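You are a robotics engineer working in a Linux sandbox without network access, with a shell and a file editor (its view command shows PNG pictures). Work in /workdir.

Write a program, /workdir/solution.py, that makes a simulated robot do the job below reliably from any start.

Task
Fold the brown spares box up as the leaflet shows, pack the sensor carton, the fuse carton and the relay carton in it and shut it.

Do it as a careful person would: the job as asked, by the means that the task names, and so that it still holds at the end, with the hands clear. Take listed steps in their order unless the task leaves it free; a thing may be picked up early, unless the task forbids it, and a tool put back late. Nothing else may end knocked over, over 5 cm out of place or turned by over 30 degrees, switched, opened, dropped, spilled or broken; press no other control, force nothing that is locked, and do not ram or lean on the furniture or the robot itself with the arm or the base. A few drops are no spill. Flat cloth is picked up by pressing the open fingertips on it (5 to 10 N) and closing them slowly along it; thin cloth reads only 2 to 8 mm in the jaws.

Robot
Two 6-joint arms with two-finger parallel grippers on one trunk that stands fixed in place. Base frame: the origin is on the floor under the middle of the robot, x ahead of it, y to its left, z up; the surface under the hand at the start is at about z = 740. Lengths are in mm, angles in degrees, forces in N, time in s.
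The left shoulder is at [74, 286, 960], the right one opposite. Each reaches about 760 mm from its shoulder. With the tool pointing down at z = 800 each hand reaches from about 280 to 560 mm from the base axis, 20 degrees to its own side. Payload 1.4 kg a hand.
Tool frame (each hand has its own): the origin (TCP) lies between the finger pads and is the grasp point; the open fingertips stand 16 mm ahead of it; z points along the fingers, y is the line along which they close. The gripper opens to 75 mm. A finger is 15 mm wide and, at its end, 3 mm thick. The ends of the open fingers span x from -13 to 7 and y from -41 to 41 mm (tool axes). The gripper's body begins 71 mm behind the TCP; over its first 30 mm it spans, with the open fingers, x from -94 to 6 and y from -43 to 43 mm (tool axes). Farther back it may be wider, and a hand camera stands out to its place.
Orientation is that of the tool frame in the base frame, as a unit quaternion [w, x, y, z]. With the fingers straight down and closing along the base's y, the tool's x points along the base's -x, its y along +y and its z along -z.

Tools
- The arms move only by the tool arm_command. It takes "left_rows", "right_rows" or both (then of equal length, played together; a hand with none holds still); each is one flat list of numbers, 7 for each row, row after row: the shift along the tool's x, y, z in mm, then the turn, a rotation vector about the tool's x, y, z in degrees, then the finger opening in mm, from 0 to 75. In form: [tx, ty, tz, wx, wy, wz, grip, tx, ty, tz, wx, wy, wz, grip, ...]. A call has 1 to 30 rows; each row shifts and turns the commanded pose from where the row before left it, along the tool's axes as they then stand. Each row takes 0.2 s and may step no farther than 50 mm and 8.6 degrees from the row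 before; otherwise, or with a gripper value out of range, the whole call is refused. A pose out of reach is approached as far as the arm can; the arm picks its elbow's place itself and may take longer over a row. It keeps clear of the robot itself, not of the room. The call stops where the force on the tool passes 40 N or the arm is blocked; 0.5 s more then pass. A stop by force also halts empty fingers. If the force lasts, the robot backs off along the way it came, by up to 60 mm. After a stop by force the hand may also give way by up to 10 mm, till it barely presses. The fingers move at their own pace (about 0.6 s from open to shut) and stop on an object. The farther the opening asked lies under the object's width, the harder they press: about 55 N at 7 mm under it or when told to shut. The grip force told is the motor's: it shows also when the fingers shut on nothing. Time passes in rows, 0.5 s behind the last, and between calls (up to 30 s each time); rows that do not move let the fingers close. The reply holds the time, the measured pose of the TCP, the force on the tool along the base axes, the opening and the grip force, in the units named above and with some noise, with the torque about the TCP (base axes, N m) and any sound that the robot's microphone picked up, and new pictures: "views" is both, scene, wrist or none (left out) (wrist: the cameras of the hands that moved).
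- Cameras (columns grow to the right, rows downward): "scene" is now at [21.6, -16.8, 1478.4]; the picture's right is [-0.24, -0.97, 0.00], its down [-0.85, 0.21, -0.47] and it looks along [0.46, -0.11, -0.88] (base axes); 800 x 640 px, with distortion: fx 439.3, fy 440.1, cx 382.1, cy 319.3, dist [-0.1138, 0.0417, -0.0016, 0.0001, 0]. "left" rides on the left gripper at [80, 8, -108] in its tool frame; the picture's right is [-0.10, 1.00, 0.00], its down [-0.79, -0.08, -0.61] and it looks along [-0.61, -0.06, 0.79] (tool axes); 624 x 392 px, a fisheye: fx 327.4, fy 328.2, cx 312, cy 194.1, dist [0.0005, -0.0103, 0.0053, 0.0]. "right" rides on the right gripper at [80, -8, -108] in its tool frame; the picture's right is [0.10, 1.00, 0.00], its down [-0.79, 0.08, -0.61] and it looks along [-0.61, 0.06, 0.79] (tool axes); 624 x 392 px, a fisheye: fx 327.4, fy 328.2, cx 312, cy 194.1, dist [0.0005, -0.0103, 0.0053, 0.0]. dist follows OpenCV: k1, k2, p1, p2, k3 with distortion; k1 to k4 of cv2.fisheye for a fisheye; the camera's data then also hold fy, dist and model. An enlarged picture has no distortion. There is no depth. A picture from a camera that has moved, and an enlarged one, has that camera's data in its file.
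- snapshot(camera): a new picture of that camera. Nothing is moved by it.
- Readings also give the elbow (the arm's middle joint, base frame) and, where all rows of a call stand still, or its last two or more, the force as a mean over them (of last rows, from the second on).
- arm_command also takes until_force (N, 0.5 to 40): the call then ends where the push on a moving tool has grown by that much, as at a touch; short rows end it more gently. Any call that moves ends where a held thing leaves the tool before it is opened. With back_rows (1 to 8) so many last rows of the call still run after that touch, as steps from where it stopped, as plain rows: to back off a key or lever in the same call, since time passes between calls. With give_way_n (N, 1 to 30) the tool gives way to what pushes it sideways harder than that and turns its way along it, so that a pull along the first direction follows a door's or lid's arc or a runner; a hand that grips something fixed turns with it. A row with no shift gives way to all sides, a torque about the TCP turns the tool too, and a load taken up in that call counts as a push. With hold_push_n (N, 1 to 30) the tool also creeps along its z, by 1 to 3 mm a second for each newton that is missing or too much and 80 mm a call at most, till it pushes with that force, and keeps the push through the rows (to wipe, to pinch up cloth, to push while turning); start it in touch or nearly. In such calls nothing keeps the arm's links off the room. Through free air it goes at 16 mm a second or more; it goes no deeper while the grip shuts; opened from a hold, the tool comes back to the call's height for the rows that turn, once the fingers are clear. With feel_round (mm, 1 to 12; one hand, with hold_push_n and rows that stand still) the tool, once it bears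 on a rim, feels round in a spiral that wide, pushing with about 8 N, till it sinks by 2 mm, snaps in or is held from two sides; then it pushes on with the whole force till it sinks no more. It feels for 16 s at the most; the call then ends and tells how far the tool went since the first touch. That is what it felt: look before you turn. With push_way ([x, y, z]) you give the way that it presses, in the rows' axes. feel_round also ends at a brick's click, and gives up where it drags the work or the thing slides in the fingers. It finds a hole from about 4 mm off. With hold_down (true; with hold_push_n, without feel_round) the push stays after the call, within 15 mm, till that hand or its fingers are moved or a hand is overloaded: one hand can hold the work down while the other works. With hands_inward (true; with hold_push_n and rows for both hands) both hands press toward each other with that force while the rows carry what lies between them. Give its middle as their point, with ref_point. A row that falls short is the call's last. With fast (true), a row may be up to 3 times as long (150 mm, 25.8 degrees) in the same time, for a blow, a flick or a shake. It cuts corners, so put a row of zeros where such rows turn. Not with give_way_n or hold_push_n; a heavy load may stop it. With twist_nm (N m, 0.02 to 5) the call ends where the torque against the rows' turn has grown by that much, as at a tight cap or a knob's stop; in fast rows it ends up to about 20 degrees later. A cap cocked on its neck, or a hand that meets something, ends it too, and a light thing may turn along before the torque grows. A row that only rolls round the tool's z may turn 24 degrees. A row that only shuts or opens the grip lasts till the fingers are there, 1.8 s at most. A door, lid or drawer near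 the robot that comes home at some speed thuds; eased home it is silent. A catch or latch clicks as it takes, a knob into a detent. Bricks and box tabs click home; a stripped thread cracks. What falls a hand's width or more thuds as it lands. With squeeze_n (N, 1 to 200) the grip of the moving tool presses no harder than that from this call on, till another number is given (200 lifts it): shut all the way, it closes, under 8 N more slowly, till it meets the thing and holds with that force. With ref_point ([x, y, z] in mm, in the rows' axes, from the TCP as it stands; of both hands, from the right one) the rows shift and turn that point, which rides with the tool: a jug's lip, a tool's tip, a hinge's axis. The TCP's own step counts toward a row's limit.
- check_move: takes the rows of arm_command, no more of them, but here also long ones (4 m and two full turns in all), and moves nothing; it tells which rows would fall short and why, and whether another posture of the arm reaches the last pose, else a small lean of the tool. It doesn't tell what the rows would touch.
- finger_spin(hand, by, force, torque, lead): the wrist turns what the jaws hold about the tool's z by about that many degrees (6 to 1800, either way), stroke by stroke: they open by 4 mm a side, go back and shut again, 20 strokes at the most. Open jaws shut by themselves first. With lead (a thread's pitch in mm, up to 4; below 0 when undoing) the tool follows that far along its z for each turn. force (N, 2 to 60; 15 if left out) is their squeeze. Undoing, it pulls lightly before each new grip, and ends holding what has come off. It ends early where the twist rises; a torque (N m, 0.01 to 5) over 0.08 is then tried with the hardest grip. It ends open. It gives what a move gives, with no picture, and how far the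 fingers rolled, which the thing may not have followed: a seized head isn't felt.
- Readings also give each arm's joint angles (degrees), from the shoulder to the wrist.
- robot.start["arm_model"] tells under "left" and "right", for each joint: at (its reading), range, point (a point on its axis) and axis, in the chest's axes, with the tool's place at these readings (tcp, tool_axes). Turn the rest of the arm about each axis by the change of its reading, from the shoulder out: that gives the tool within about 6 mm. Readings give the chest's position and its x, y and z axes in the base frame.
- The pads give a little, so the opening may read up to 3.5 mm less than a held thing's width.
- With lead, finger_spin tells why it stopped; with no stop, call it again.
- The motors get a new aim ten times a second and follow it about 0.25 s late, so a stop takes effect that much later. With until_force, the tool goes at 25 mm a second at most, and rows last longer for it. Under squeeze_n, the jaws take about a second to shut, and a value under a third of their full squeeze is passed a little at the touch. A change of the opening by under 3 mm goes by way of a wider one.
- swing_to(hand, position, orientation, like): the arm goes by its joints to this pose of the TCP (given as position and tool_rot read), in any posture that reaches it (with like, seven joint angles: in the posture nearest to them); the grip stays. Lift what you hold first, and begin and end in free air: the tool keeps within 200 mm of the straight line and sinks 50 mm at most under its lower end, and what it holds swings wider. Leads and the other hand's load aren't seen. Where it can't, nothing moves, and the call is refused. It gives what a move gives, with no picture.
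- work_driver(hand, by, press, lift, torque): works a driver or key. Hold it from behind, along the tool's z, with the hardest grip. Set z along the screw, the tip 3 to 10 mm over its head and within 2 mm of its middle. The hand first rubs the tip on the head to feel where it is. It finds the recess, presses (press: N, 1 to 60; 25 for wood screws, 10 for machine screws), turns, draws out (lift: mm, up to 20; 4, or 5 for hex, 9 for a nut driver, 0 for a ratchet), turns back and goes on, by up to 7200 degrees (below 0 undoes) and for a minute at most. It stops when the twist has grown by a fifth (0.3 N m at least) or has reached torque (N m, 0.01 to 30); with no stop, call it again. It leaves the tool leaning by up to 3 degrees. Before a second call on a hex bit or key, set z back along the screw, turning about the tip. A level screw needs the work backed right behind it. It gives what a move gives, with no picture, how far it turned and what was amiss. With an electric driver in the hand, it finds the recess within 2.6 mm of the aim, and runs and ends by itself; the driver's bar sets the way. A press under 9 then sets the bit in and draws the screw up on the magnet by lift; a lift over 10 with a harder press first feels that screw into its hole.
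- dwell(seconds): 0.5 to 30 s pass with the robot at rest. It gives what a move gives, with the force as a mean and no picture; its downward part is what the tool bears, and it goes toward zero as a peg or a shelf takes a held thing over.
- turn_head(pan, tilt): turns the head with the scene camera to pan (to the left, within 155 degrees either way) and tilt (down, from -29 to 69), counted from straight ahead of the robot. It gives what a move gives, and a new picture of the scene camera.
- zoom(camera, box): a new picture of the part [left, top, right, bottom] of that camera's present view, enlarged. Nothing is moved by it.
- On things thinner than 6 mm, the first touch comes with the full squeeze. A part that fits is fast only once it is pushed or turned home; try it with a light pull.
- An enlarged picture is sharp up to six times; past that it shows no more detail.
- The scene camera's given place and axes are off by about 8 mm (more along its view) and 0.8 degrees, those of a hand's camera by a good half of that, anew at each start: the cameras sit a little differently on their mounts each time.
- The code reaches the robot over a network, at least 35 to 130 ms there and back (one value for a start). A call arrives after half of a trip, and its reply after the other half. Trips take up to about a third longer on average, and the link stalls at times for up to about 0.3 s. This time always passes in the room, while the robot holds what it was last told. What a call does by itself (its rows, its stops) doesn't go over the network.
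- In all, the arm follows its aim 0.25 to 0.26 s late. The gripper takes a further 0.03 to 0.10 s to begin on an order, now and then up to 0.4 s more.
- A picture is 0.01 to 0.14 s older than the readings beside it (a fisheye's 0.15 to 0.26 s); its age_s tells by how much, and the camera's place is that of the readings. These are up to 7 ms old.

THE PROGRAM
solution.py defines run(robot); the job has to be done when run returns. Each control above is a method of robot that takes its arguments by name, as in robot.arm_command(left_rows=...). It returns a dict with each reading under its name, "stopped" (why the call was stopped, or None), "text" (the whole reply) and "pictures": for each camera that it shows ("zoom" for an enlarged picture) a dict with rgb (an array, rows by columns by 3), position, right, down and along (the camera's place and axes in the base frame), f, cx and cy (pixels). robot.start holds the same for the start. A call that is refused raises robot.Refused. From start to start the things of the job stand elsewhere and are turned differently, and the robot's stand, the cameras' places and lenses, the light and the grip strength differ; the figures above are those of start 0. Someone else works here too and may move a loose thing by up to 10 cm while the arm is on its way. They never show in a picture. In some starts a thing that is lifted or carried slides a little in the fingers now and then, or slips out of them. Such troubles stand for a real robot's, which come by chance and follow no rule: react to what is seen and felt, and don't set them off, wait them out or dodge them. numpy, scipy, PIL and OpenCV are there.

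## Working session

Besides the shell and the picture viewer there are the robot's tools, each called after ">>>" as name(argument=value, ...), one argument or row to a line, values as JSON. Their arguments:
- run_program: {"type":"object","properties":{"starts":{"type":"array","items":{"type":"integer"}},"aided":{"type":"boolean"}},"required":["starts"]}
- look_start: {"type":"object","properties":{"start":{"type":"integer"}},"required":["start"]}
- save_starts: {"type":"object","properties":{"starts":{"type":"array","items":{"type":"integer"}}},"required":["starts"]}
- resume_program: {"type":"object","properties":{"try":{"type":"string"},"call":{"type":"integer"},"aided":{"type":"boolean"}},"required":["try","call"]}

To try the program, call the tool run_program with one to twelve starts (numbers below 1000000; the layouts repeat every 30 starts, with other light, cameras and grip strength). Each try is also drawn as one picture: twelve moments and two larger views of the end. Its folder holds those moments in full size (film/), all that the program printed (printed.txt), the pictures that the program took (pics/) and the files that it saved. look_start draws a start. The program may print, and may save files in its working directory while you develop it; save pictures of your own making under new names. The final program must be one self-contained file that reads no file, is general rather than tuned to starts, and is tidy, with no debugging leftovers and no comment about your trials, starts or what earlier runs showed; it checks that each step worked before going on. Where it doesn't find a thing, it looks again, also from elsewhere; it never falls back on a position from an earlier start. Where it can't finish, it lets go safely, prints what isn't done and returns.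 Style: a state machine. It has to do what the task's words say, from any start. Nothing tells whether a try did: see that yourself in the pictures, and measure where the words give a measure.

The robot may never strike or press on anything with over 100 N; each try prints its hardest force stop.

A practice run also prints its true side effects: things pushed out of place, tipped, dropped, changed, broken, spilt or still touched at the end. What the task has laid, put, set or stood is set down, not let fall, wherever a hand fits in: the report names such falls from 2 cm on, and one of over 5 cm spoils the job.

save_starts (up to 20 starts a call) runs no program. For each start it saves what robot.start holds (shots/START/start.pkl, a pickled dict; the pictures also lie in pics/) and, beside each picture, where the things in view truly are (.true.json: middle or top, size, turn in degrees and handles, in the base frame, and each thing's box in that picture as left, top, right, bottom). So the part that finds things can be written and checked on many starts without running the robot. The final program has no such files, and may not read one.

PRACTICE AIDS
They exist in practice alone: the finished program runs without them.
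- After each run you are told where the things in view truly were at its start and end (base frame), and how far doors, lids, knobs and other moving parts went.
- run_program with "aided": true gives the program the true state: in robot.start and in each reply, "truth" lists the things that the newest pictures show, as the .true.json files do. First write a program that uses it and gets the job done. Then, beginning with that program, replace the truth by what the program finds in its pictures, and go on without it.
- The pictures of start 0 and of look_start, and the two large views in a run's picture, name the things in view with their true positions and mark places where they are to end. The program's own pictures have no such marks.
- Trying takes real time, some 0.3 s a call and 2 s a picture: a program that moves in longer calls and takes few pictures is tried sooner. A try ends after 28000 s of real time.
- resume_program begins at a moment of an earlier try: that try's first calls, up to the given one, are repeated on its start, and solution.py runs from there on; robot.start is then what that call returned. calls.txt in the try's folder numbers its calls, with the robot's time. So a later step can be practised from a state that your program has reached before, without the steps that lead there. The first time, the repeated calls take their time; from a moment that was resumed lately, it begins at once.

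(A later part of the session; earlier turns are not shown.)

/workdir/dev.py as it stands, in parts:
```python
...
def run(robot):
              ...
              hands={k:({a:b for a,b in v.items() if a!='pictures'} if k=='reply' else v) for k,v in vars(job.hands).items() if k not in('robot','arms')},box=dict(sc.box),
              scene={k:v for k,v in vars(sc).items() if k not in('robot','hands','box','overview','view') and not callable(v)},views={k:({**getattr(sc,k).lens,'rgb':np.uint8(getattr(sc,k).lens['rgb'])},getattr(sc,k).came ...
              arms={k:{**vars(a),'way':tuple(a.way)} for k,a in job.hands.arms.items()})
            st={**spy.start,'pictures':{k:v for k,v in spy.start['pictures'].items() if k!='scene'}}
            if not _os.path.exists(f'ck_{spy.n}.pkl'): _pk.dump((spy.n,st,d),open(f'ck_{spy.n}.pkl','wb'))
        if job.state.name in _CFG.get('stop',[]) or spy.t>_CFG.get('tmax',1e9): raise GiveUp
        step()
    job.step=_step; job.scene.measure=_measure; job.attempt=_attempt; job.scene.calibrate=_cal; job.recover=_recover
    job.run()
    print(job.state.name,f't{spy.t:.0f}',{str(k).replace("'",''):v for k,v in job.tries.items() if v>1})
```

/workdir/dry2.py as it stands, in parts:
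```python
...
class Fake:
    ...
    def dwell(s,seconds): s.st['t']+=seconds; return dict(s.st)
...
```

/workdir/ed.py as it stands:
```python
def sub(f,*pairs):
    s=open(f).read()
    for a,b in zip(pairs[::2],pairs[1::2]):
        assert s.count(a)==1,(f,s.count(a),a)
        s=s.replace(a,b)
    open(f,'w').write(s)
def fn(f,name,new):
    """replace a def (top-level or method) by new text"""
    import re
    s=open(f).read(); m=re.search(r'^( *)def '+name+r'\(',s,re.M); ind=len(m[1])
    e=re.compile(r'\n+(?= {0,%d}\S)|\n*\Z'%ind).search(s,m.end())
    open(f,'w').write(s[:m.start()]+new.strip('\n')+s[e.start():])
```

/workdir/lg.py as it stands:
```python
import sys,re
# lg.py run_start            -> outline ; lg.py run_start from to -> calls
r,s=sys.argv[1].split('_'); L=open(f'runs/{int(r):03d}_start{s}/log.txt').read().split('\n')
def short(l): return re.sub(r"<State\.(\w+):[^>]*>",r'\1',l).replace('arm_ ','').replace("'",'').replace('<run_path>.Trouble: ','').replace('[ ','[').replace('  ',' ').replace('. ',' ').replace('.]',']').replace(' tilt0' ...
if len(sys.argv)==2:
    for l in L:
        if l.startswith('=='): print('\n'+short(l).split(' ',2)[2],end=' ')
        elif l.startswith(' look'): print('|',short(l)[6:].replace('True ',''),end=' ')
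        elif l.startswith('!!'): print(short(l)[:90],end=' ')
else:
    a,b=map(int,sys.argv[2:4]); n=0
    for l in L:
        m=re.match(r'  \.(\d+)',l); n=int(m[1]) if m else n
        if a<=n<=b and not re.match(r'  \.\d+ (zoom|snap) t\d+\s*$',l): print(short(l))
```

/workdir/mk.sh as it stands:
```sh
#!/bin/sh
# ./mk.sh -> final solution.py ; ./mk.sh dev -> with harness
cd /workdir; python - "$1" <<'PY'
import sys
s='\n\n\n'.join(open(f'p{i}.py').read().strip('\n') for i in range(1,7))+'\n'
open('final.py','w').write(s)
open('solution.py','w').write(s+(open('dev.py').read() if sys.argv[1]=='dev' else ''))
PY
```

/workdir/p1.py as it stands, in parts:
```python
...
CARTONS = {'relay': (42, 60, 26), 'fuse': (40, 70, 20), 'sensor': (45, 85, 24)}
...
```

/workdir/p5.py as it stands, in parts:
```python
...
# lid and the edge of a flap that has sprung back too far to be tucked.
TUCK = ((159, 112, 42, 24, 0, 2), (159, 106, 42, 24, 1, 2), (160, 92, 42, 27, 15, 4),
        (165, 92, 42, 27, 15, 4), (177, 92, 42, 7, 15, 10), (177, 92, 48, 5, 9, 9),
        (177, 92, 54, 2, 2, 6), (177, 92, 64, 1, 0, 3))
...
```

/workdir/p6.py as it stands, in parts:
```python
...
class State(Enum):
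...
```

```bash
cd /workdir && cat > /tmp/e.py <<'E'
from ed import *
sub('dev.py',"""    job.run()
""","""    job.run()
    if job.state is State.DONE:
        a=dict(spy.ang); spy.dwell(seconds=30); spy.snapshot(camera='scene'); print('creep',*[f'{k} {a.get(k)}>{spy.ang.get(k)}' for k in('BW','L','LF')])
""")
E
PYTHONPATH=. python /tmp/e.py; python - <<'E'
import json
json.dump({"stop":["SHUT"],"tmax":800,"resume":"/workdir/runs/096_start58/ck_197.pkl","watch":{},"ck":0,"patch":"job.scene.cartons={k:np.r_[v,CARTONS[k]] for k,v in job.scene.cartons.items()}; job.set_down={'sensor','fuse'}"},open('/workdir/cfg.json','w'))
E
./mk.sh dev
```

```text
(no output)
```

>>> resume_program(
  try="096_start58",
  call=197,
  aided=true,
)

```text
start 58: the program ran to its end; ended at 651 s after 21 calls; force stops 0; side effects: none; picture: runs/097_start58/film.png
truly, at the start (base frame, mm): brown spares box middle [374.0, 166.0, 741.0], turned -99.0 degrees; sensor carton middle [493.0, 371.0, 752.0], turned 65.0 degrees; brown spares box inside top [376.0, 166.0, 743.0], turned -99.0 degrees; fuse carton middle [532.0, -59.0, 750.0], turned -78.0 degrees; relay carton middle [409.0, -263.0, 753.0], turned -54.0 degrees; brown spares box right front ear middle [265.0, 62.0, 741.0], turned to 0.0 degrees (shut 90.0, open 0.0); brown spares box right side middle [355.0, 47.0, 741.0], turned to 0.0 degrees (shut 90.0, open 0.0); brown spares box front wall middle [285.0, 180.0, 741.0], turned to -0.0 degrees (shut 90.0, open 0.0); brown spares box wall top middle [262.0, 184.0, 741.0], turned to -0.0 degrees (shut 90.0, open 0.0); brown spares box inner wall middle [241.0, 187.0, 741.0], turned to -0.0 degrees (shut 90.0, open 0.0); brown spares box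 left front ear middle [303.0, 299.0, 741.0], turned to 0.0 degrees (shut 90.0, open 0.0); brown spares box right back ear middle [444.0, 33.0, 741.0], turned to 0.0 degrees (shut 90.0, open 0.0); brown spares box left side middle [393.0, 285.0, 741.0], turned to 0.0 degrees (shut 90.0, open 0.0); brown spares box back wall middle [464.0, 151.0, 741.0], turned to -0.0 degrees (shut 90.0, open 0.0); brown spares box left back ear middle [482.0, 270.0, 741.0], turned to 0.0 degrees (shut 90.0, open 0.0); brown spares box right lid wing middle [533.0, 28.0, 741.0], turned to 0.0 degrees (shut 90.0, open 0.0)
truly, at the end (base frame, mm): brown spares box middle [390.0, 3.0, 741.0], turned -92.0 degrees; sensor carton middle [391.0, 61.0, 755.0], turned 88.0 degrees; brown spares box inside top [392.0, 3.0, 743.0], turned -92.0 degrees; fuse carton middle [389.0, 2.0, 753.0], turned -93.0 degrees; relay carton middle [391.0, -54.0, 756.0], turned 88.0 degrees; brown spares box left side middle [393.0, 104.0, 761.0], turned to 91.5 degrees (shut 90.0, open 0.0); brown spares box right side middle [387.0, -98.0, 761.0], turned to 91.2 degrees (shut 90.0, open 0.0); brown spares box right lid wing middle [522.0, -96.0, 828.0], turned to 99.5 degrees (shut 90.0, open 0.0); brown spares box left lid wing middle [528.0, 94.0, 828.0], turned to 98.3 degrees (shut 90.0, open 0.0); brown spares box left front ear middle [324.0, 83.0, 760.0], turned to 89.5 degrees (shut 90.0, open 0.0); brown spares box right front ear middle [319.0, -72.0, 760.0], turned to 89.5 degrees (shut 90.0, open 0.0); brown spares box left back ear middle [462.0, 80.0, 760.0], turned to 87.2 degrees (shut 90.0, open 0.0); brown spares box right back ear middle [457.0, -78.0, 760.0], turned to 86.9 degrees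 (shut 90.0, open 0.0); brown spares box wall top middle [321.0, 6.0, 780.0], turned to 87.8 degrees (shut 90.0, open 0.0); brown spares box inner wall middle [325.0, 5.0, 761.0], turned to 91.1 degrees (shut 90.0, open 0.0); brown spares box front wall middle [318.0, 6.0, 761.0], turned to 89.2 degrees (shut 90.0, open 0.0)
truly, parts that move: brown spares box right front ear turns from 90 (shut) to 0 (open) degrees: 0 at the start, -72.7 to 160.4 on the way, 89.5 at the end; brown spares box right side turns from 90 (shut) to 0 (open) degrees: 0 at the start, -0.1 to 158.7 on the way, 91.2 at the end; brown spares box front wall turns from 90 (shut) to 0 (open) degrees: -0 at the start, -0.1 to 91.2 on the way, 89.2 at the end; brown spares box wall top turns from 90 (shut) to 0 (open) degrees: -0 at the start, -0 to 98.2 on the way, 87.8 at the end; brown spares box inner wall turns from 90 (shut) to 0 (open) degrees: -0 at the start, -0 to 108.9 on the way, 91.1 at the end; brown spares box left front ear turns from 90 (shut) to 0 (open) degrees: 0 at the start, -74.2 to 158.9 on the way, 89.5 at the end; brown spares box right back ear turns from 90 (shut) to 0 (open) degrees: 0 at the start, -72.6 to 154.5 on the way, 86.9 at the end; brown spares box left side turns from 90 (shut) to 0 (open) degrees: 0 at the start, -0.1 to 159.2 on the way, 91.5 at the end
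Not done: shutting the lid
SHUT t651 {'clear': 2, '(pack, relay)': 3}
```

```bash
cd /workdir; cut -c1-220 runs/097_start58/log.txt; python - <<'E'
import json
json.dump({"stop":[],"tmax":1100,"resume":"/workdir/runs/096_start35/ck_248.pkl","watch":{},"ck":0,"patch":"job.scene.cartons={k:np.r_[v,CARTONS[k]] for k,v in job.scene.cartons.items()}; job.set_down={'sensor','fuse','relay'}"},open('/workdir/cfg.json','w'))
E
```

```text
  .198 arm_ t605 r[177 -9 205] e[1 7 6] F[ 1 0 -3] g56/0 l[-173 -23 200] e[1 1 1] F[0 0 3] g75/0 RS=91 WT=88 RFE=90 IW=91 FW=89 RBE=87 RLW=100 BW=43 L=5 LFE=90 LS=92 LLW=98 LBE=87 s[391, 61, 755, -2, 0] f[389, 2, 753, -3
  .199 zoom t605  
 look True 0.98 [385.   8.  -2.] [-5.  6.  0.]
  .200 snap t605  
== PACK ('pack', 'relay') 1 t605 ck197
  .201 arm_ t608 r[52 9 91] e[-4 3 10] F[0 0 3] g75/0 
  .202 arm_ t610 r[51 7 78] e[-4 2 11] F[1 0 2] g75/0 
  .203 arm_ t616 r[53 3 18] e[-2 -1 3] F[ 2 -2 2] g25/45 r[389, -51, 764, -55, 90]
  .204 arm_ t617 r[46 11 90] e[-9 6 9] F[ 1 0 -1] g25/45 r[396, -44, 835, -52, 89]
  .205 arm_ t623 r[339 -14 27] e[-3 2 9] F[ 0 -1 4] g25/46 r[364, -337, 765, 4, 139]
  .206 arm_ t624 r[340 -14 27] e[-2 2 9] F[1 0 4] g25/45 r[364, -338, 765, 4, 139]
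  .207 arm_ t626 r[268 -12 82] e[-5 6 4] F[ 1 1 -2] g36/0 r[366, -324, 753, -1, 180]
  .208 arm_ t630 r[178 -14 205] e[3 1 6] F[ 0 -6 -3] g36/0 l[-172 -24 198] e[ 2 0 -1] F[0 1 1] g75/0 
  .209 zoom t630  
 look True 0.98 [385.   8.  -2.] [-5.  6.  0.]
  .210 snap t630  
== PACK ('pack', 'relay') 2 t630 ck207
  .211 arm_ t634 r[329 -9 70] e[0 2 5] F[-1 1 2] g75/0 
  .212 arm_ t636 r[327 -11 45] e[-3 4 5] F[0 1 3] g75/0 
  .213 arm_ t641 r[324 -16 1] e[-2 -2 2] F[ 0 -1 3] g41/46 r[367, -321, 753, -1, 180]
  .214 arm_ t642 r[325 0 50] e[-1 14 10] F[ 0 0 -1] g41/46 r[381, -322, 801, -1, 177]
  .215 arm_ t647 r[56 2 7] e[-3 2 9] F[0 1 4] g41/45 r[391, -54, 756, -2, 179]
  .216 arm_ t649 r[56 4 95] e[-3 4 5] F[ 1 0 -2] g52/0 r[391, -54, 756, -2, 180]
  .217 arm_ t651 r[175 -10 204] e[0 5 4] F[ 1 -1 -2] g52/0 l[-172 -25 197] e[ 3 -1 -3] F[ 0 -1 1] g75/0 
  .218 zoom t651  
 look True 0.98 [385.   8.  -2.] [-5.  6.  0.]
```

>>> resume_program(
  try="096_start35",
  call=248,
  aided=true,
)

```text
start 35: the program ran to its end; ended at 1095 s after 103 calls; force stops 0; side effects: none; picture: runs/098_start35/film.png
truly, at the start (base frame, mm): brown spares box middle [416.0, -90.0, 741.0], turned -98.0 degrees; sensor carton middle [332.0, 180.0, 752.0], turned -178.0 degrees; brown spares box inside top [417.0, -90.0, 743.0], turned -98.0 degrees; fuse carton middle [456.0, -465.0, 750.0], turned -34.0 degrees; relay carton middle [484.0, -305.0, 753.0], turned 138.0 degrees; brown spares box left front ear middle [341.0, 42.0, 741.0], turned to 0.0 degrees (shut 90.0, open 0.0); brown spares box right front ear middle [309.0, -197.0, 741.0], turned to 0.0 degrees (shut 90.0, open 0.0); brown spares box inner wall middle [282.0, -72.0, 741.0],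 turned to 0.0 degrees (shut 90.0, open 0.0); brown spares box wall top middle [304.0, -75.0, 741.0], turned to -0.0 degrees (shut 90.0, open 0.0); brown spares box right side middle [399.0, -209.0, 741.0], turned to 0.0 degrees (shut 90.0, open 0.0); brown spares box front wall middle [326.0, -78.0, 741.0], turned to -0.0 degrees (shut 90.0, open 0.0); brown spares box left side middle [432.0, 30.0, 741.0], turned to 0.0 degrees (shut 90.0, open 0.0); brown spares box right back ear middle [489.0, -221.0, 741.0], turned to 0.0 degrees (shut 90.0, open 0.0); brown spares box left back ear middle [521.0, 17.0, 741.0], turned to 0.0 degrees (shut 90.0, open 0.0); brown spares box back wall middle [506.0, -102.0, 741.0], turned to -0.0 degrees (shut 90.0, open 0.0); brown spares box right lid wing middle [578.0, -224.0, 741.0], turned to 0.0 degrees (shut 90.0, open 0.0)
truly, at the end (base frame, mm): brown spares box middle [386.0, 13.0, 741.0], turned -180.0 degrees; sensor carton middle [446.0, 5.0, 755.0], turned -180.0 degrees; brown spares box inside top [386.0, 11.0, 743.0], turned -180.0 degrees; fuse carton middle [381.0, 4.0, 753.0], turned -179.0 degrees; relay carton middle [322.0, 2.0, 756.0], turned 2.0 degrees; brown spares box lid flap middle [387.0, -33.0, 906.0], turned to 49.3 degrees (shut 90.0, open 0.0); brown spares box lid middle [387.0, -64.0, 836.0], turned to 53.8 degrees (shut 90.0, open 0.0); brown spares box right lid wing middle [290.0, -51.0, 834.0], turned to 89.7 degrees (shut 90.0, open 0.0); brown spares box left lid wing middle [482.0, -49.0, 834.0], turned to 95.6 degrees (shut 90.0, open 0.0); brown spares box wall top middle [386.0, 81.0, 780.0], turned to 83.6 degrees (shut 90.0, open 0.0); brown spares box front wall middle [386.0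, 85.0, 761.0], turned to 89.2 degrees (shut 90.0, open 0.0); brown spares box inner wall middle [386.0, 77.0, 762.0], turned to 95.2 degrees (shut 90.0, open 0.0); brown spares box back wall middle [387.0, -71.0, 757.0], turned to 52.0 degrees (shut 90.0, open 0.0); brown spares box right front ear middle [308.0, 80.0, 760.0], turned to 89.5 degrees (shut 90.0, open 0.0); brown spares box right back ear middle [308.0, -56.0, 760.0], turned to 89.5 degrees (shut 90.0, open 0.0); brown spares box left front ear middle [463.0, 82.0, 760.0], turned to 89.5 degrees (shut 90.0, open 0.0)
truly, parts that move: brown spares box left front ear turns from 90 (shut) to 0 (open) degrees: 0 at the start, -72.5 to 163.7 on the way, 89.5 at the end; brown spares box right front ear turns from 90 (shut) to 0 (open) degrees: 0 at the start, -74.1 to 157.7 on the way, 89.5 at the end; brown spares box inner wall turns from 90 (shut) to 0 (open) degrees: 0 at the start, 0 to 109 on the way, 95.2 at the end; brown spares box wall top turns from 90 (shut) to 0 (open) degrees: -0 at the start, -0 to 98.2 on the way, 83.6 at the end; brown spares box right side turns from 90 (shut) to 0 (open) degrees: 0 at the start, -0.1 to 159.1 on the way, 92 at the end; brown spares box front wall turns from 90 (shut) to 0 (open) degrees: -0 at the start, -0.1 to 91.2 on the way, 89.2 at the end; brown spares box left side turns from 90 (shut) to 0 (open) degrees: 0 at the start, -0.1 to 158.7 on the way, 91.4 at the end; brown spares box right back ear turns from 90 (shut) to 0 (open) degrees: 0 at the start, -74.1 to 163.7 on the way, 89.5 at the end
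Not done: shutting the lid
SHUT t1095 {'clear': 2, 'crease by edge': 2, '(carry, <State.SHUT: shutting the lid>)': 2, 'shut': 10}
```

```bash
cd /workdir; grep -n "^==\| look" runs/098_start35/log.txt | cut -c1-150; sed -n 1,34p runs/098_start35/log.txt | cut -c1-220
```

```text
3: look True 0.97 [398. -20. -87.] [ 8. -2.  0.] BW=52/52 L=51/52 LF=48/44
4:== SHUT shut 1 t753 ck248
17: look True 0.98 [398. -16. -87.] [ 9. -2. -0.] BW=52/52 L=52/52 LF=58/59
18:== SHUT shut 2 t793 ck260
31: look True 0.96 [397. -13. -87.] [ 9. -2.  0.] BW=52/52 L=51/53 LF=56/44
32:== SHUT shut 3 t834 ck272
45: look True 0.98 [395.  37. -87.] [ 8. -2. -0.] BW=54/52 L=52/54 LF=60/58
46:== SHUT ('carry', <State.SHUT: 'shutting the lid'>) 1 t875 ck284
52: look True 0.97 [392. -22. -89.] [ 8. -2. -0.] BW=52/52
53:== SHUT shut 4 t891 ck289
66: look True 0.97 [394. -14. -89.] [ 9. -2.  0.] BW=53/52 L=52/54 LF=54/47
67:== SHUT shut 5 t931 ck301
81: look True 0.97 [393.  -5. -89.] [ 8. -2.  0.] BW=52/52 L=53/54 LF=60/60
82:== SHUT shut 6 t973 ck314
95: look True 0.97 [393.   0. -88.] [ 9. -2.  0.] BW=52/52 L=52/54 LF=51/46
96:== SHUT shut 7 t1014 ck326
108: look True 0.98 [395.   8. -90.] [ 9. -2.  0.] BW=53/52 L=54/54 LF=57/60
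109:== SHUT shut 8 t1054 ck337
122: look True 0.98 [395.  11. -89.] [ 9. -2.  1.] BW=52/52 L=54/54 LF=47/49
123:== SHUT shut 9 t1095 ck349
  .249 arm_ t753 r[ 20 169 218] e[-7 1 1] F[ 0 0 -2] a-25 g0/45 l[ 10 -159 215] e[-4 -3 -1] F[-5 1 1] a23 g64/0 L=52 BW=52 LF=44 RBE=89 RLW=96 LBE=90 LLW=98 WT=84 RS=91 LS=92 IW=95 FW=89 RFE=90 LFE=90 s[449, -17, 755, -8
  .250 zoom t753  
 look True 0.97 [398. -20. -87.] [ 8. -2.  0.] BW=52/52 L=51/52 LF=48/44
== SHUT shut 1 t753 ck248
  .251 arm_ t760 r[ -2 102 195] e[-2 2 2] F[-4 -1 0] a1 g0/45 l[ 0 -78 -3] e[ 0 -2 -3] F[ 2 -3 16] a35 g0/44 
  .252 arm_ t767 r[ 1 18 71] e[1 1 3] F[0 0 3] a-41 g0/44 l[ 0 -78 -3] e[ 0 -2 -3] F[-1 -3 16] a35 g0/44 L=70 BW=83 RBE=97 RLW=94
  .253 arm_ t768 r[ 1 18 69] e[1 1 1] F[-1 0 5] a-44 g0/44 l[ 0 -78 -3] e[ 0 -2 -3] F[ 1 -3 17] a35 g0/45 
  .254 arm_ t773 r[ 2 18 65] e[ 2 1 -3] F[-1 0 2] a-44 g0/45 l[ 0 -59 76] e[ 0 -1 0] F[-1 -1 2] a9 g75/0 L=74 RBE=91
  .255 arm_ t775 r[ 3 140 72] e[-3 0 2] F[ 0 -1 -3] a-21 g0/45 l[ -1 -59 74] e[-1 0 -2] F[-1 0 3] a9 g75/0 
  .256 arm_ t778 r[ 6 75 -3] e[ 0 5 -3] F[ 3 3 20] a-19 g0/44 l[ -1 -59 74] e[-1 0 -2] F[-1 0 2] a9 g75/0 s[449, -16, 755, -87, 0] f[384, -21, 753, -87, 0] r[326, -24, 756, -86, 0] box[389 -18 -87] tilt0
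  .257 arm_ t785 r[ 6 75 -3] e[ 0 5 -3] F[ 0 2 19] a-19 g0/44 l[ -2 -36 69] e[ -2 14 -12] F[ 4 -4 1] a15 g68/0 L=72 LF=59 s[449, -14, 755, -88, 0] f[384, -19, 753, -87, 0] r[326, -22, 756, -86, 0] box[389 -15 -87] tilt0
  .258 arm_ t787 r[ 6 75 -3] e[ 0 5 -3] F[ 0 1 18] a-19 g0/44 l[ -2 -43 81] e[-2 7 -1] F[ 5 -6 1] a-6 g75/0 
  .259 arm_ t789 r[ 2 123 59] e[-4 3 -1] F[ 0 0 -2] a-20 g0/44 l[ -1 -46 81] e[-1 4 0] F[ 5 -5 0] a-7 g75/0 
  .260 arm_ t791 l[ -3 -76 193] e[-3 -6 -2] F[-5 3 2] a9 g75/0 L=52 BW=52 RBE=89 s[449, -13, 755, -88, 0] f[384, -18, 753, -87, 0] r[326, -21, 756, -86, 0] box[389 -14 -87] tilt0
  .261 arm_ t793 r[ 21 171 222] e[-8 2 1] F[ 1 -1 -3] a-25 g0/44 l[ 9 -152 218] e[-2 0 -3] F[-5 2 2] a24 g75/0 
  .262 zoom t793  
 look True 0.98 [398. -16. -87.] [ 9. -2. -0.] BW=52/52 L=52/52 LF=58/59
== SHUT shut 2 t793 ck260
  .263 arm_ t800 r[ -2 101 194] e[-2 3 1] F[-6 -3 2] a1 g0/45 l[ 0 -76 -3] e[ 0 0 -3] F[ 2 -4 17] a35 g0/44 
  .264 arm_ t807 r[ 2 19 70] e[2 2 2] F[-1 0 4] a-41 g0/45 l[ 0 -76 -3] e[ 0 0 -3] F[ 0 -3 17] a35 g0/44 L=71 BW=82 RBE=94 RLW=91 r[326, -21, 756, -87, 0]
  .265 arm_ t808 r[ 1 19 68] e[1 2 0] F[-1 1 4] a-44 g0/44 l[ 0 -76 -3] e[ 0 0 -3] F[ 1 -4 17] a35 g0/44 
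  .266 arm_ t813 r[ 3 19 65] e[ 3 2 -3] F[0 0 2] a-44 g0/45 l[ 0 -53 80] e[ 0 1 -1] F[1 0 2] a2 g42/0 L=76 RBE=90 r[326, -22, 756, -87, 0] box[389 -15 -87] tilt0
  .267 arm_ t815 r[ 5 138 71] e[-1 -2 1] F[ 1 0 -2] a-21 g0/44 l[ -1 -52 79] e[-1 1 -2] F[ 0 -1 3] a3 g42/0 s[449, -14, 755, -88, 0] f[384, -19, 753, -87, 0]
  .268 arm_ t818 r[ 4 76 -3] e[-2 6 -3] F[-2 2 18] a-19 g0/44 l[ -1 -52 79] e[-1 1 -2] F[-1 -1 3] a3 g42/0 s[449, -13, 755, -88, 0] f[384, -18, 753, -88, 0] r[326, -21, 756, -87, 0] box[389 -14 -87] tilt0
  .269 arm_ t825 r[ 5 75 -3] e[-1 5 -3] F[ 1 6 20] a-19 g0/44 l[ 2 -29 49] e[ 2 23 2] F[ 4 -8 7] a3 g47/2 L=90 BW=86 LF=24 s[448, -14, 755, -87, 0] f[383, -19, 753, -87, 0] r[325, -23, 756, -86, 0] box[388 -16 -87] tilt0
  .270 arm_ t828 r[ 4 76 -3] e[-2 6 -3] F[-1 2 18] a-19 g0/45 l[ -1 -42 48] e[-1 10 0] F[-4 7 3] a-0 g64/1 L=85 BW=91 LF=39 s[448, -13, 755, -87, 0] f[383, -18, 753, -87, 0] r[325, -22, 756, -86, 0] box[388 -14 -87] tilt
  .271 arm_ t830 r[ 2 124 60] e[-4 4 0] F[ 1 0 -2] a-20 g0/44 l[ -1 -43 48] e[-1 9 0] F[-5 6 2] a0 g64/1 s[448, -12, 755, -87, 0] r[325, -21, 756, -86, 0]
  .272 arm_ t832 l[ -5 -74 192] e[-5 -4 -3] F[ 0 0 -2] a9 g64/0 L=53 BW=52 LF=44 s[448, -10, 755, -87, 0] f[383, -16, 753, -87, 0] r[325, -19, 756, -86, 0] box[388 -11 -87] tilt0
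  .273 arm_ t834 r[ 20 169 218] e[-8 1 1] F[ 0 -1 -3] a-25 g0/45 l[ 7 -149 216] e[-6 -1 -1] F[-6 1 1] a24 g64/0 
  .274 zoom t834  
 look True 0.96 [397. -13. -87.] [ 9. -2.  0.] BW=52/52 L=51/53 LF=56/44
== SHUT shut 3 t834 ck272
  .275 arm_ t841 r[ -4 101 193] e[-4 1 0] F[-6 -3 2] a1 g0/45 l[ -2 -78 -3] e[-2 -2 -3] F[ 2 -4 17] a35 g0/42 
  .276 arm_ t848 r[ 2 14 88] e[ 2 -3 20] F[-1 2 7] a-44 g0/44 l[ -2 -78 -3] e[-2 -2 -3] F[ 2 -5 18] a36 g0/43 L=66 BW=76 RBE=96 s[449, -5, 755, -87, 0] f[384, -10, 753, -87, 0] r[326, -13, 756, -86, 0] box[389  -6 -87] t
```

```bash
cd /workdir && python lg.py 96_35 233 248 | cut -c1-220;  python lg.py 96_35 | grep -i flap; python lg.py 96_34 | grep -i "flap\|shut\|press"
```

```text
 .233 t701 r[-48 12 214] e[-1 7 6] F[8 -6 -2] a14 g32/0 s[447, -21, 755, -88, 0] f[382, -26, 753, -88, 0] r[324, -29, 756, -87, 0] box[387 -22 -88]
 .234 t705 r[297 -5 188] e[5 2 2] F[-2 -5 -2] a-0 g32/0 l[-127 -17 186] e[1 1 0] F[-1 -5 -1] a1 g0/43 
 look True 0.98 [396 -24 -88] [9 -2 0] BW=40/42
== SHUT shut 0 t705 ck233
 .236 t712 r[-3 241 153] e[-3 3 2] F[-5 -1 1] a8 g0/45 l[-1 -76 -3] e[-1 0 -3] F[2 -4 18] a35 g0/43 
 .237 t719 r[0 24 118] e[0 7 50] F[0 0 3] a-9 g0/45 l[-1 -76 -3] e[-1 0 -3] F[3 -4 18] a36 g0/42 BW=91 L=31 s[449, -16, 755, -87, 0] f[383, -23, 753, -87, 0] r[325, -26, 756, -86, 0] box[388 -19 -87]
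 .238 t724 r[3 18 70] e[3 1 2] F[0 1 6] a-44 g0/44 l[-1 -76 -3] e[-1 0 -3] F[2 -5 17] a36 g0/43 L=59 f[383, -22, 753, -87, 0] r[325, -25, 756, -86, 0] box[388 -20 -87]
 .239 t729 r[4 18 66] e[4 1 -2] F[-1 -1 2] a-44 g0/45 l[0 -53 82] e[0 1 1] F[0 1 3] a3 g42/0 L=67 s[449, -17, 755, -87, 0] f[383, -23, 753, -87, 0] r[325, -26, 756, -86, 0]
 .240 t731 r[5 140 72] e[-1 0 2] F[0 0 -2] a-21 g0/44 l[0 -52 81] e[0 1 0] F[0 0 4] a3 g42/0 r[326, -26, 756, -86, 0]
 .241 t734 r[7 75 -4] e[1 5 -4] F[0 3 22] a-19 g0/44 l[0 -52 81] e[0 1 0] F[0 1 4] a3 g42/0 box[389 -20 -87]
 .242 t738 r[8 73 -3] e[2 3 -3] F[1 8 22] a-19 g0/44 l[2 -31 62] e[2 4 1] F[-6 -3 2] a10 g43/3 RBE=89 LBE=89 BW=86 L=87 LF=50 s[449, -19, 755, -87, 0] f[383, -25, 753, -87, 0] r[326, -28, 756, -86, 0] box[389 -22 -87]
 .243 t740 r[8 73 -3] e[2 3 -3] F[0 6 21] a-19 g0/44 l[3 -31 51] e[3 7 6] F[4 -13 8] a4 g43/4 L=90 LF=30 box[389 -23 -87]
 .244 t743 r[8 74 -4] e[2 4 -4] F[2 7 23] a-19 g0/44 l[3 -31 50] e[3 11 4] F[5 -8 6] a3 g48/1 LF=25 box[389 -22 -87]
 .245 t745 r[8 75 -4] e[2 5 -4] F[0 3 22] a-19 g0/45 l[1 -33 49] e[1 13 1] F[5 -5 5] a1 g54/0 BW=89
 .246 t746 r[7 75 -4] e[1 5 -4] F[0 2 22] a-19 g0/44 l[0 -42 48] e[0 10 0] F[-2 5 3] a-0 g65/1 BW=91 L=85 LF=37 f[384, -24, 753, -87, 0] r[326, -27, 756, -86, 0]
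 .247 t748 r[3 122 60] e[-3 2 0] F[1 0 -2] a-20 g0/44 l[0 -42 48] e[0 10 0] F[-3 7 4] a-0 g65/0 s[449, -18, 755, -87, 0] box[389 -21 -87]
 .248 t751 l[1 -54 191] e[1 -2 -7] F[0 -1 -1] a0 g64/0 BW=52 L=52 LF=44 s[449, -17, 755, -87, 0] f[384, -22, 753, -87, 0] r[326, -25, 756, -86, 0] box[389 -19 -87]
(carry, FOLD_FLAP) 0 t522 ck171 | 0.98 [392 102 -90] [8 -2 -0] BW=12/13 
flap 0 t538 ck174 | 0.98 [393 100 -90] [8 -2 -0] BW=12/13 LF=46/46 
overfold flap 0 t562 ck182 | 0.98 [393 100 -90] [8 -2 -0] BW=12/13 LF=58/59 
(carry, FOLD_FLAP) 0 t422 ck131 | 0.98 [390 106 -90] [2 0 0] BW=13/14 
flap 0 t438 ck134 | 0.98 [390 104 -90] [2 -0 -0] BW=13/14 LF=46/46 
overfold flap 0 t463 ck142 | 0.98 [390 105 -90] [1 0 -0] BW=14/14 LF=60/63 
(carry, SHUT) 0 t592 ck192 | 0.98 [390 -24 -88] [2 -1 0] BW=41/43 
shut 0 t610 ck195 | 0.98 [390 -7 -88] [2 -1 -0] BW=87/87 L=90/94 LF=85/86 
press lid 0 t657 ck210 | 0.98 [390 -7 -88] [2 -1 -0] BW=87/87 L=90/94 
```

```bash
cd /workdir && cat > /tmp/e.py <<'E'
from ed import *
sub('p5.py',"""TUCK = ((159, 112, 42, 24, 0, 2), (159, 106, 42, 24, 1, 2), (160, 92, 42, 27, 15, 4),
        (165, 92, 42, 27, 15, 4),""","""TUCK = ((159, 119, 42, 32, 0, 2), (159, 112, 42, 33, 1, 2), (161, 94, 42, 35, 15, 4),
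        (165, 93, 42, 30, 15, 4),""")
E
PYTHONPATH=. python /tmp/e.py; python - <<'E'
import json
json.dump({"stop":[],"tmax":815,"resume":"/workdir/runs/096_start35/ck_248.pkl","watch":{},"ck":0,"patch":"job.scene.cartons={k:np.r_[v,CARTONS[k]] for k,v in job.scene.cartons.items()}; job.set_down={'sensor','fuse','relay'}\ndef _sf(h,b,k,f=steer_flap):\n    h.ROWS_PER_CALL=6\n    f(h,b,k); h.ROWS_PER_CALL=30\nglobals()['steer_flap']=_sf"},open('/workdir/cfg.json','w'))
E
./mk.sh dev
```

```text
(no output)
```

>>> resume_program(
  try="096_start35",
  call=248,
  aided=true,
)

```text
start 35: the program ran to its end; ended at 849 s after 48 calls; force stops 0; side effects: none; picture: runs/099_start35/film.png
truly, at the start (base frame, mm): brown spares box middle [416.0, -90.0, 741.0], turned -98.0 degrees; sensor carton middle [332.0, 180.0, 752.0], turned -178.0 degrees; brown spares box inside top [417.0, -90.0, 743.0], turned -98.0 degrees; fuse carton middle [456.0, -465.0, 750.0], turned -34.0 degrees; relay carton middle [484.0, -305.0, 753.0], turned 138.0 degrees; brown spares box left front ear middle [341.0, 42.0, 741.0], turned to 0.0 degrees (shut 90.0, open 0.0); brown spares box right front ear middle [309.0, -197.0, 741.0], turned to 0.0 degrees (shut 90.0, open 0.0); brown spares box inner wall middle [282.0, -72.0, 741.0], turned to 0.0 degrees (shut 90.0, open 0.0); brown spares box wall top middle [304.0, -75.0, 741.0], turned to -0.0 degrees (shut 90.0, open 0.0); brown spares box right side middle [399.0, -209.0, 741.0], turned to 0.0 degrees (shut 90.0, open 0.0); brown spares box front wall middle [326.0, -78.0, 741.0], turned to -0.0 degrees (shut 90.0, open 0.0); brown spares box left side middle [432.0, 30.0, 741.0], turned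 to 0.0 degrees (shut 90.0, open 0.0); brown spares box right back ear middle [489.0, -221.0, 741.0], turned to 0.0 degrees (shut 90.0, open 0.0); brown spares box left back ear middle [521.0, 17.0, 741.0], turned to 0.0 degrees (shut 90.0, open 0.0); brown spares box back wall middle [506.0, -102.0, 741.0], turned to -0.0 degrees (shut 90.0, open 0.0); brown spares box right lid wing middle [578.0, -224.0, 741.0], turned to 0.0 degrees (shut 90.0, open 0.0)
truly, at the end (base frame, mm): brown spares box middle [393.0, 6.0, 741.0], turned -179.0 degrees; sensor carton middle [453.0, 5.0, 755.0], turned -179.0 degrees; brown spares box inside top [393.0, 4.0, 743.0], turned -179.0 degrees; fuse carton middle [387.0, 1.0, 753.0], turned -179.0 degrees; relay carton middle [329.0, 0.0, 756.0], turned 2.0 degrees; brown spares box lid middle [394.0, -72.0, 836.0], turned to 53.5 degrees (shut 90.0, open 0.0); brown spares box back wall middle [394.0, -78.0, 757.0], turned to 52.0 degrees (shut 90.0, open 0.0); brown spares box right back ear middle [315.0, -64.0, 760.0], turned to 89.2 degrees (shut 90.0, open 0.0); brown spares box right lid wing middle [297.0, -59.0, 834.0], turned to 89.5 degrees (shut 90.0, open 0.0); brown spares box lid flap middle [394.0, -41.0, 908.0], turned to 42.3 degrees (shut 90.0, open 0.0); brown spares box right side middle [292.0, 4.0, 761.0], turned to 91.6 degrees (shut 90.0, open 0.0); brown spares box wall top middle [392.0, 74.0, 780.0], turned to 84.0 degrees (shut 90.0, open 0.0); brown spares box left side middle [494.0, 7.0, 761.0], turned to 91.5 degrees (shut 90.0, open 0.0); brown spares box inner wall middle [392.0, 70.0, 762.0], turned to 94.8 degrees (shut 90.0, open 0.0); brown spares box front wall middle [392.0, 77.0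, 761.0], turned to 89.2 degrees (shut 90.0, open 0.0); leaflet middle [742.0, 206.0, 873.0], turned -78.0 degrees
truly, parts that move: brown spares box left front ear turns from 90 (shut) to 0 (open) degrees: 0 at the start, 0 to 0 on the way, 0 at the end; brown spares box right front ear turns from 90 (shut) to 0 (open) degrees: 0 at the start, 0 to 0 on the way, 0 at the end; brown spares box inner wall turns from 90 (shut) to 0 (open) degrees: 0 at the start, 0 to 94.8 on the way, 94.8 at the end; brown spares box wall top turns from 90 (shut) to 0 (open) degrees: -0 at the start, -0 to 84 on the way, 84 at the end; brown spares box right side turns from 90 (shut) to 0 (open) degrees: 0 at the start, 0 to 91.7 on the way, 91.6 at the end; brown spares box front wall turns from 90 (shut) to 0 (open) degrees: -0 at the start, -0 to 89.3 on the way, 89.2 at the end; brown spares box left side turns from 90 (shut) to 0 (open) degrees: 0 at the start, 0 to 91.5 on the way, 91.5 at the end; brown spares box right back ear turns from 90 (shut) to 0 (open) degrees: 0 at the start, 0 to 97.2 on the way, 89.2 at the end
Not done: shutting the lid
SHUT t849 {'clear': 2, 'crease by edge': 2, 'shut': 3}
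```

```bash
cd /workdir; python lg.py 99_35 255 330 | sed -E 's/r\[[^]]*\] e\[[^]]*\] F\[[^]]*\] a-?[0-9]+ g[0-9/]+ //; s/ [sfr]\[[0-9, -]*\]//g' | cut -c1-160
```

```text
 .255 t772 l[-3 -98 133] e[-3 -39 57] F[6 -3 -1] a10 g25/0 L=71
 .256 t773 l[-1 -59 99] e[-1 0 23] F[0 0 3] a8 g75/0 RBE=95
 .257 t775 l[0 -58 79] e[0 1 3] F[0 0 5] a9 g75/0 box[390 -14 -88]
 .258 t777 l[-1 -57 77] e[-1 1 2] F[0 -1 4] a9 g75/0 
 .259 t777 l[-1 -57 77] e[-1 2 2] F[0 0 4] a9 g75/0 BW=83
 .260 t779 l[-1 -57 74] e[-1 1 -1] F[0 0 3] a9 g75/1 L=74 RBE=91
 .261 t781 l[-2 -57 74] e[-2 1 -1] F[0 0 2] a9 g75/0 
 .262 t783 l[-1 -32 75] e[-1 18 -7] F[6 -5 2] a9 g67/1 L=71 LF=46 box[391 -19 -88]
 .263 t785 l[-3 -17 75] e[-3 33 -6] F[3 -2 0] a28 g53/0 !stopped in row 6 (left hand): the held thing left the tool; the commanded pose is now the measured one 
 .264 t787 l[-5 -4 83] e[-5 46 1] F[3 -2 0] a38 g44/2 !stopped in row 6 (left hand): the held thing left the tool; the commanded pose is now the measured one L=
 .265 t789 l[-3 -8 73] e[-3 43 -8] F[-1 1 4] a42 g38/1 BW=78 LF=55 box[392 -10 -89]
 .266 t792 l[-3 -18 70] e[-3 32 -11] F[1 -1 2] a30 g62/0 box[393 -9 -89]
 .267 t794 l[-3 -36 72] e[-3 14 -10] F[4 -3 1] a14 g68/1 L=69 BW=82 LF=49 box[393 -7 -89]
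 .268 t795 l[-2 -40 86] e[-2 10 5] F[6 -4 2] a-3 g75/0 LF=47 box[393 -6 -89]
 .269 t796 l[-1 -37 91] e[-1 14 10] F[5 -5 4] a-6 g75/0 L=67 BW=78
 .270 t798 l[-1 -37 91] e[-1 13 10] F[6 -4 3] a-7 g75/0
 .271 t799 l[-1 -37 91] e[-1 13 10] F[6 -5 4] a-7 g75/0 
 .272 t801 l[-1 -55 160] e[-1 15 -35] F[-6 6 3] a-5 g75/0 L=59 BW=61 box[393  0 -89]
 .273 t802 l[-3 -71 200] e[-3 -1 5] F[-5 3 3] a7 g75/0 L=53 BW=52 LF=50
 .274 t804 l[11 -150 224] e[-1 1 3] F[-5 2 2] a22 g75/0 
 look True 0.98 [402 -2 -89] [8 -2 0] BW=52/52 L=52/53 LF=45/50
== SHUT shut 2 t804 ck273
 .276 t811 l[-2 -81 -3] e[-2 -5 -3] F[3 -4 17] a33 g0/44 
 .277 t818 l[-1 -81 -3] e[-1 -5 -3] F[2 -4 18] a33 g0/44 L=77 BW=84 RLW=90
 .278 t819 l[-1 -129 39] e[-1 -69 -41] F[0 1 -2] a33 g0/45 
 .279 t821 l[2 -99 139] e[2 -39 58] F[6 -4 -1] a9 g14/0 
 .280 t823 l[3 -58 106] e[3 1 25] F[-1 -1 2] a9 g43/0 
 .281 t824 l[2 -58 79] e[2 1 -1] F[1 1 3] a9 g43/0 
 .282 t826 l[1 -58 79] e[1 2 -1] F[0 0 3] a9 g43/0
 .283 t827 l[1 -58 79] e[1 2 -2] F[0 1 3] a9 g43/0 
 .284 t829 l[1 -58 79] e[1 2 -2] F[0 0 2] a9 g43/0 
 .285 t831 l[1 -57 78] e[1 2 -2] F[0 0 2] a9 g43/0 box[392  1 -89]
 .286 t832 l[1 -43 76] e[1 9 28] F[0 -3 3] a11 g43/1 L=75 LF=65 box[393  1 -89]
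 .287 t834 l[3 -31 72] e[3 21 25] F[-2 -8 5] a13 g43/3 L=83 LF=60 box[393  0 -89]
 .288 t836 l[3 -31 59] e[3 21 12] F[4 -11 3] a10 g43/3 L=88 LF=46
 .289 t838 l[3 -31 51] e[3 21 3] F[5 -11 7] a4 g43/3 L=90 LF=30
 .290 t840 l[3 -31 48] e[3 21 1] F[4 -7 6] a1 g49/1 BW=86 LF=24
 .291 t843 l[1 -39 48] e[1 14 0] F[-2 2 3] a-2 g58/1 L=87 BW=89 LF=34
 .292 t844 l[0 -46 49] e[0 6 1] F[-5 7 2] a-2 g64/1 box[393  2 -89]
 .293 t845 l[0 -47 49] e[0 5 1] F[-4 5 1] a-2 g64/0 box[393  3 -89]
 .294 t846 l[0 -47 49] e[0 5 1] F[-4 4 2] a-2 g64/0
 .295 t848 l[0 -58 126] e[0 12 -69] F[-3 3 0] a-1 g64/0 L=65 BW=76 LF=42 box[393  6 -89]
 .296 t849 l[-5 -70 196] e[-5 0 1] F[0 0 -2] a8 g64/0 L=54 BW=52
```

```bash
cd /workdir && sed -i 's/h.ROWS_PER_CALL=6/h.ROWS_PER_CALL=4 if k is TUCK else 30/' cfg.json; cat > q.sh <<'E'
#!/bin/sh
python lg.py "$@" | sed -E 's/r\[[^]]*\] e\[[^]]*\] F\[[^]]*\] a-?[0-9]+ g[0-9/]+ //; s/ [sfr]\[[0-9]+, [0-9, -]*\]//g' | cut -c1-150
E
chmod +x q.sh
```

```text
(no output)
```

>>> resume_program(
  try="096_start35",
  call=248,
  aided=true,
)

```text
start 35: the program ran to its end; ended at 846 s after 43 calls; force stops 0; side effects: none; picture: runs/100_start35/film.png
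truly, at the start (base frame, mm): brown spares box middle [416.0, -90.0, 741.0], turned -98.0 degrees; sensor carton middle [332.0, 180.0, 752.0], turned -178.0 degrees; brown spares box inside top [417.0, -90.0, 743.0], turned -98.0 degrees; fuse carton middle [456.0, -465.0, 750.0], turned -34.0 degrees; relay carton middle [484.0, -305.0, 753.0], turned 138.0 degrees; brown spares box left front ear middle [341.0, 42.0, 741.0], turned to 0.0 degrees (shut 90.0, open 0.0); brown spares box right front ear middle [309.0, -197.0, 741.0], turned to 0.0 degrees (shut 90.0, open 0.0); brown spares box inner wall middle [282.0, -72.0, 741.0], turned to 0.0 degrees (shut 90.0, open 0.0); brown spares box wall top middle [304.0, -75.0, 741.0], turned to -0.0 degrees (shut 90.0, open 0.0); brown spares box right side middle [399.0, -209.0, 741.0], turned to 0.0 degrees (shut 90.0, open 0.0); brown spares box front wall middle [326.0, -78.0, 741.0], turned to -0.0 degrees (shut 90.0, open 0.0); brown spares box left side middle [432.0, 30.0, 741.0], turned to 0.0 degrees (shut 90.0, open 0.0); brown spares box right back ear middle [489.0, -221.0, 741.0], turned to 0.0 degrees (shut 90.0, open 0.0); brown spares box left back ear middle [521.0, 17.0, 741.0], turned to 0.0 degrees (shut 90.0, open 0.0); brown spares box back wall middle [506.0, -102.0, 741.0], turned to -0.0 degrees (shut 90.0, open 0.0); brown spares box right lid wing middle [578.0, -224.0, 741.0], turned to 0.0 degrees (shut 90.0, open 0.0)
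truly, at the end (base frame, mm): brown spares box middle [388.0, 10.0, 741.0], turned -178.0 degrees; sensor carton middle [448.0, 9.0, 755.0], turned -178.0 degrees; brown spares box inside top [388.0, 9.0, 743.0], turned -178.0 degrees; fuse carton middle [383.0, 5.0, 753.0], turned -178.0 degrees; relay carton middle [325.0, 3.0, 756.0], turned 3.0 degrees; brown spares box back wall middle [390.0, -62.0, 761.0], turned to 86.9 degrees (shut 90.0, open 0.0); brown spares box right back ear middle [311.0, -61.0, 760.0], turned to 89.3 degrees (shut 90.0, open 0.0); brown spares box lid middle [388.0, 3.0, 777.0], turned to 95.1 degrees (shut 90.0, open 0.0); brown spares box wall top middle [386.0, 79.0, 780.0], turned to 84.1 degrees (shut 90.0, open 0.0); brown spares box right lid wing middle [291.0, 2.0, 763.0], turned to 89.7 degrees (shut 90.0, open 0.0); brown spares box right side middle [287.0, 7.0, 761.0], turned to 91.5 degrees (shut 90.0, open 0.0); brown spares box inner wall middle [386.0, 75.0, 762.0], turned to 94.8 degrees (shut 90.0, open 0.0); brown spares box lid flap middle [386.0, 71.0, 760.0], turned to 84.2 degrees (shut 90.0, open 0.0); brown spares box front wall middle [386.0, 82.0, 761.0], turned to 89.2 degrees (shut 90.0, open 0.0); brown spares box left side middle [489.0, 14.0, 761.0], turned to 91.5 degrees (shut 90.0, open 0.0); brown spares box right front ear middle [308.0, 76.0, 760.0], turned to 89.5 degrees (shut 90.0, open 0.0)
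truly, parts that move: brown spares box left front ear turns from 90 (shut) to 0 (open) degrees: 0 at the start, 0 to 0 on the way, 0 at the end; brown spares box right front ear turns from 90 (shut) to 0 (open) degrees: 0 at the start, 0 to 89.5 on the way, 89.5 at the end; brown spares box inner wall turns from 90 (shut) to 0 (open) degrees: 0 at the start, 0 to 94.8 on the way, 94.8 at the end; brown spares box wall top turns from 90 (shut) to 0 (open) degrees: -0 at the start, -0 to 84.1 on the way, 84.1 at the end; brown spares box right side turns from 90 (shut) to 0 (open) degrees: 0 at the start, 0 to 91.6 on the way, 91.5 at the end; brown spares box front wall turns from 90 (shut) to 0 (open) degrees: -0 at the start, -0 to 89.2 on the way, 89.2 at the end; brown spares box left side turns from 90 (shut) to 0 (open) degrees: 0 at the start, 0 to 91.5 on the way, 91.5 at the end; brown spares box right back ear turns from 90 (shut) to 0 (open) degrees: 0 at the start, 0 to 95.5 on the way, 89.3 at the end
Not done: shutting the lid
SHUT t846 {'clear': 2, 'crease by edge': 2, 'shut': 3}
```

```bash
cd /workdir; ./q.sh 100_35 256 330 | grep "=\|look"
```

```text
 .259 t789 l[0 -44 80] e[0 6 -1] F[5 -6 0] a-7 g75/0 L=73 BW=83 LF=55 box[389 -12 -88]
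 .261 t793 l[-3 -74 194] e[-3 -4 -1] F[-4 4 2] a8 g75/0 L=52 BW=52 box[389 -10 -88]
 look True 0.97 [397 -12 -88] [8 -2 0] BW=52/52 L=52/52 LF=47/55
== SHUT shut 2 t795 ck261
 .265 t809 l[2 -79 -3] e[2 -3 -3] F[2 -5 18] a35 g0/44 L=77 BW=84 RLW=90 box[389 -11 -88]
 .278 t827 l[4 -36 72] e[4 17 24] F[0 -4 3] a13 g43/1 LF=84
 .279 t828 l[4 -25 70] e[4 27 22] F[0 -6 4] a15 g43/3 LF=113
 .280 t830 l[4 -22 62] e[4 30 15] F[2 -10 3] a15 g43/3 LF=122
 .283 t834 l[5 -25 60] e[5 27 12] F[5 -13 10] a6 g49/16 L=80 LF=111
 .284 t836 l[4 -30 50] e[4 22 3] F[4 -9 6] a3 g52/10 L=86 LF=100
 .285 t838 l[3 -40 40] e[3 13 -8] F[2 -1 0] a-0 g57/1 L=95 BW=87 LF=85 box[388 -1 -88]
```

```bash
cd /workdir && cat > /tmp/e.py <<'E'
from ed import *
sub('p5.py',"""(161, 94, 42, 35, 15, 4),
        (165, 93, 42, 30, 15, 4),""","""(161, 97, 42, 35, 11, 4),
        (165, 95, 42, 30, 13, 4),""")
E
PYTHONPATH=. python /tmp/e.py; echo '{"stop":[],"tmax":1300,"watch":{},"ck":1}' > cfg.json; ./mk.sh dev
```

```text
(no output)
```

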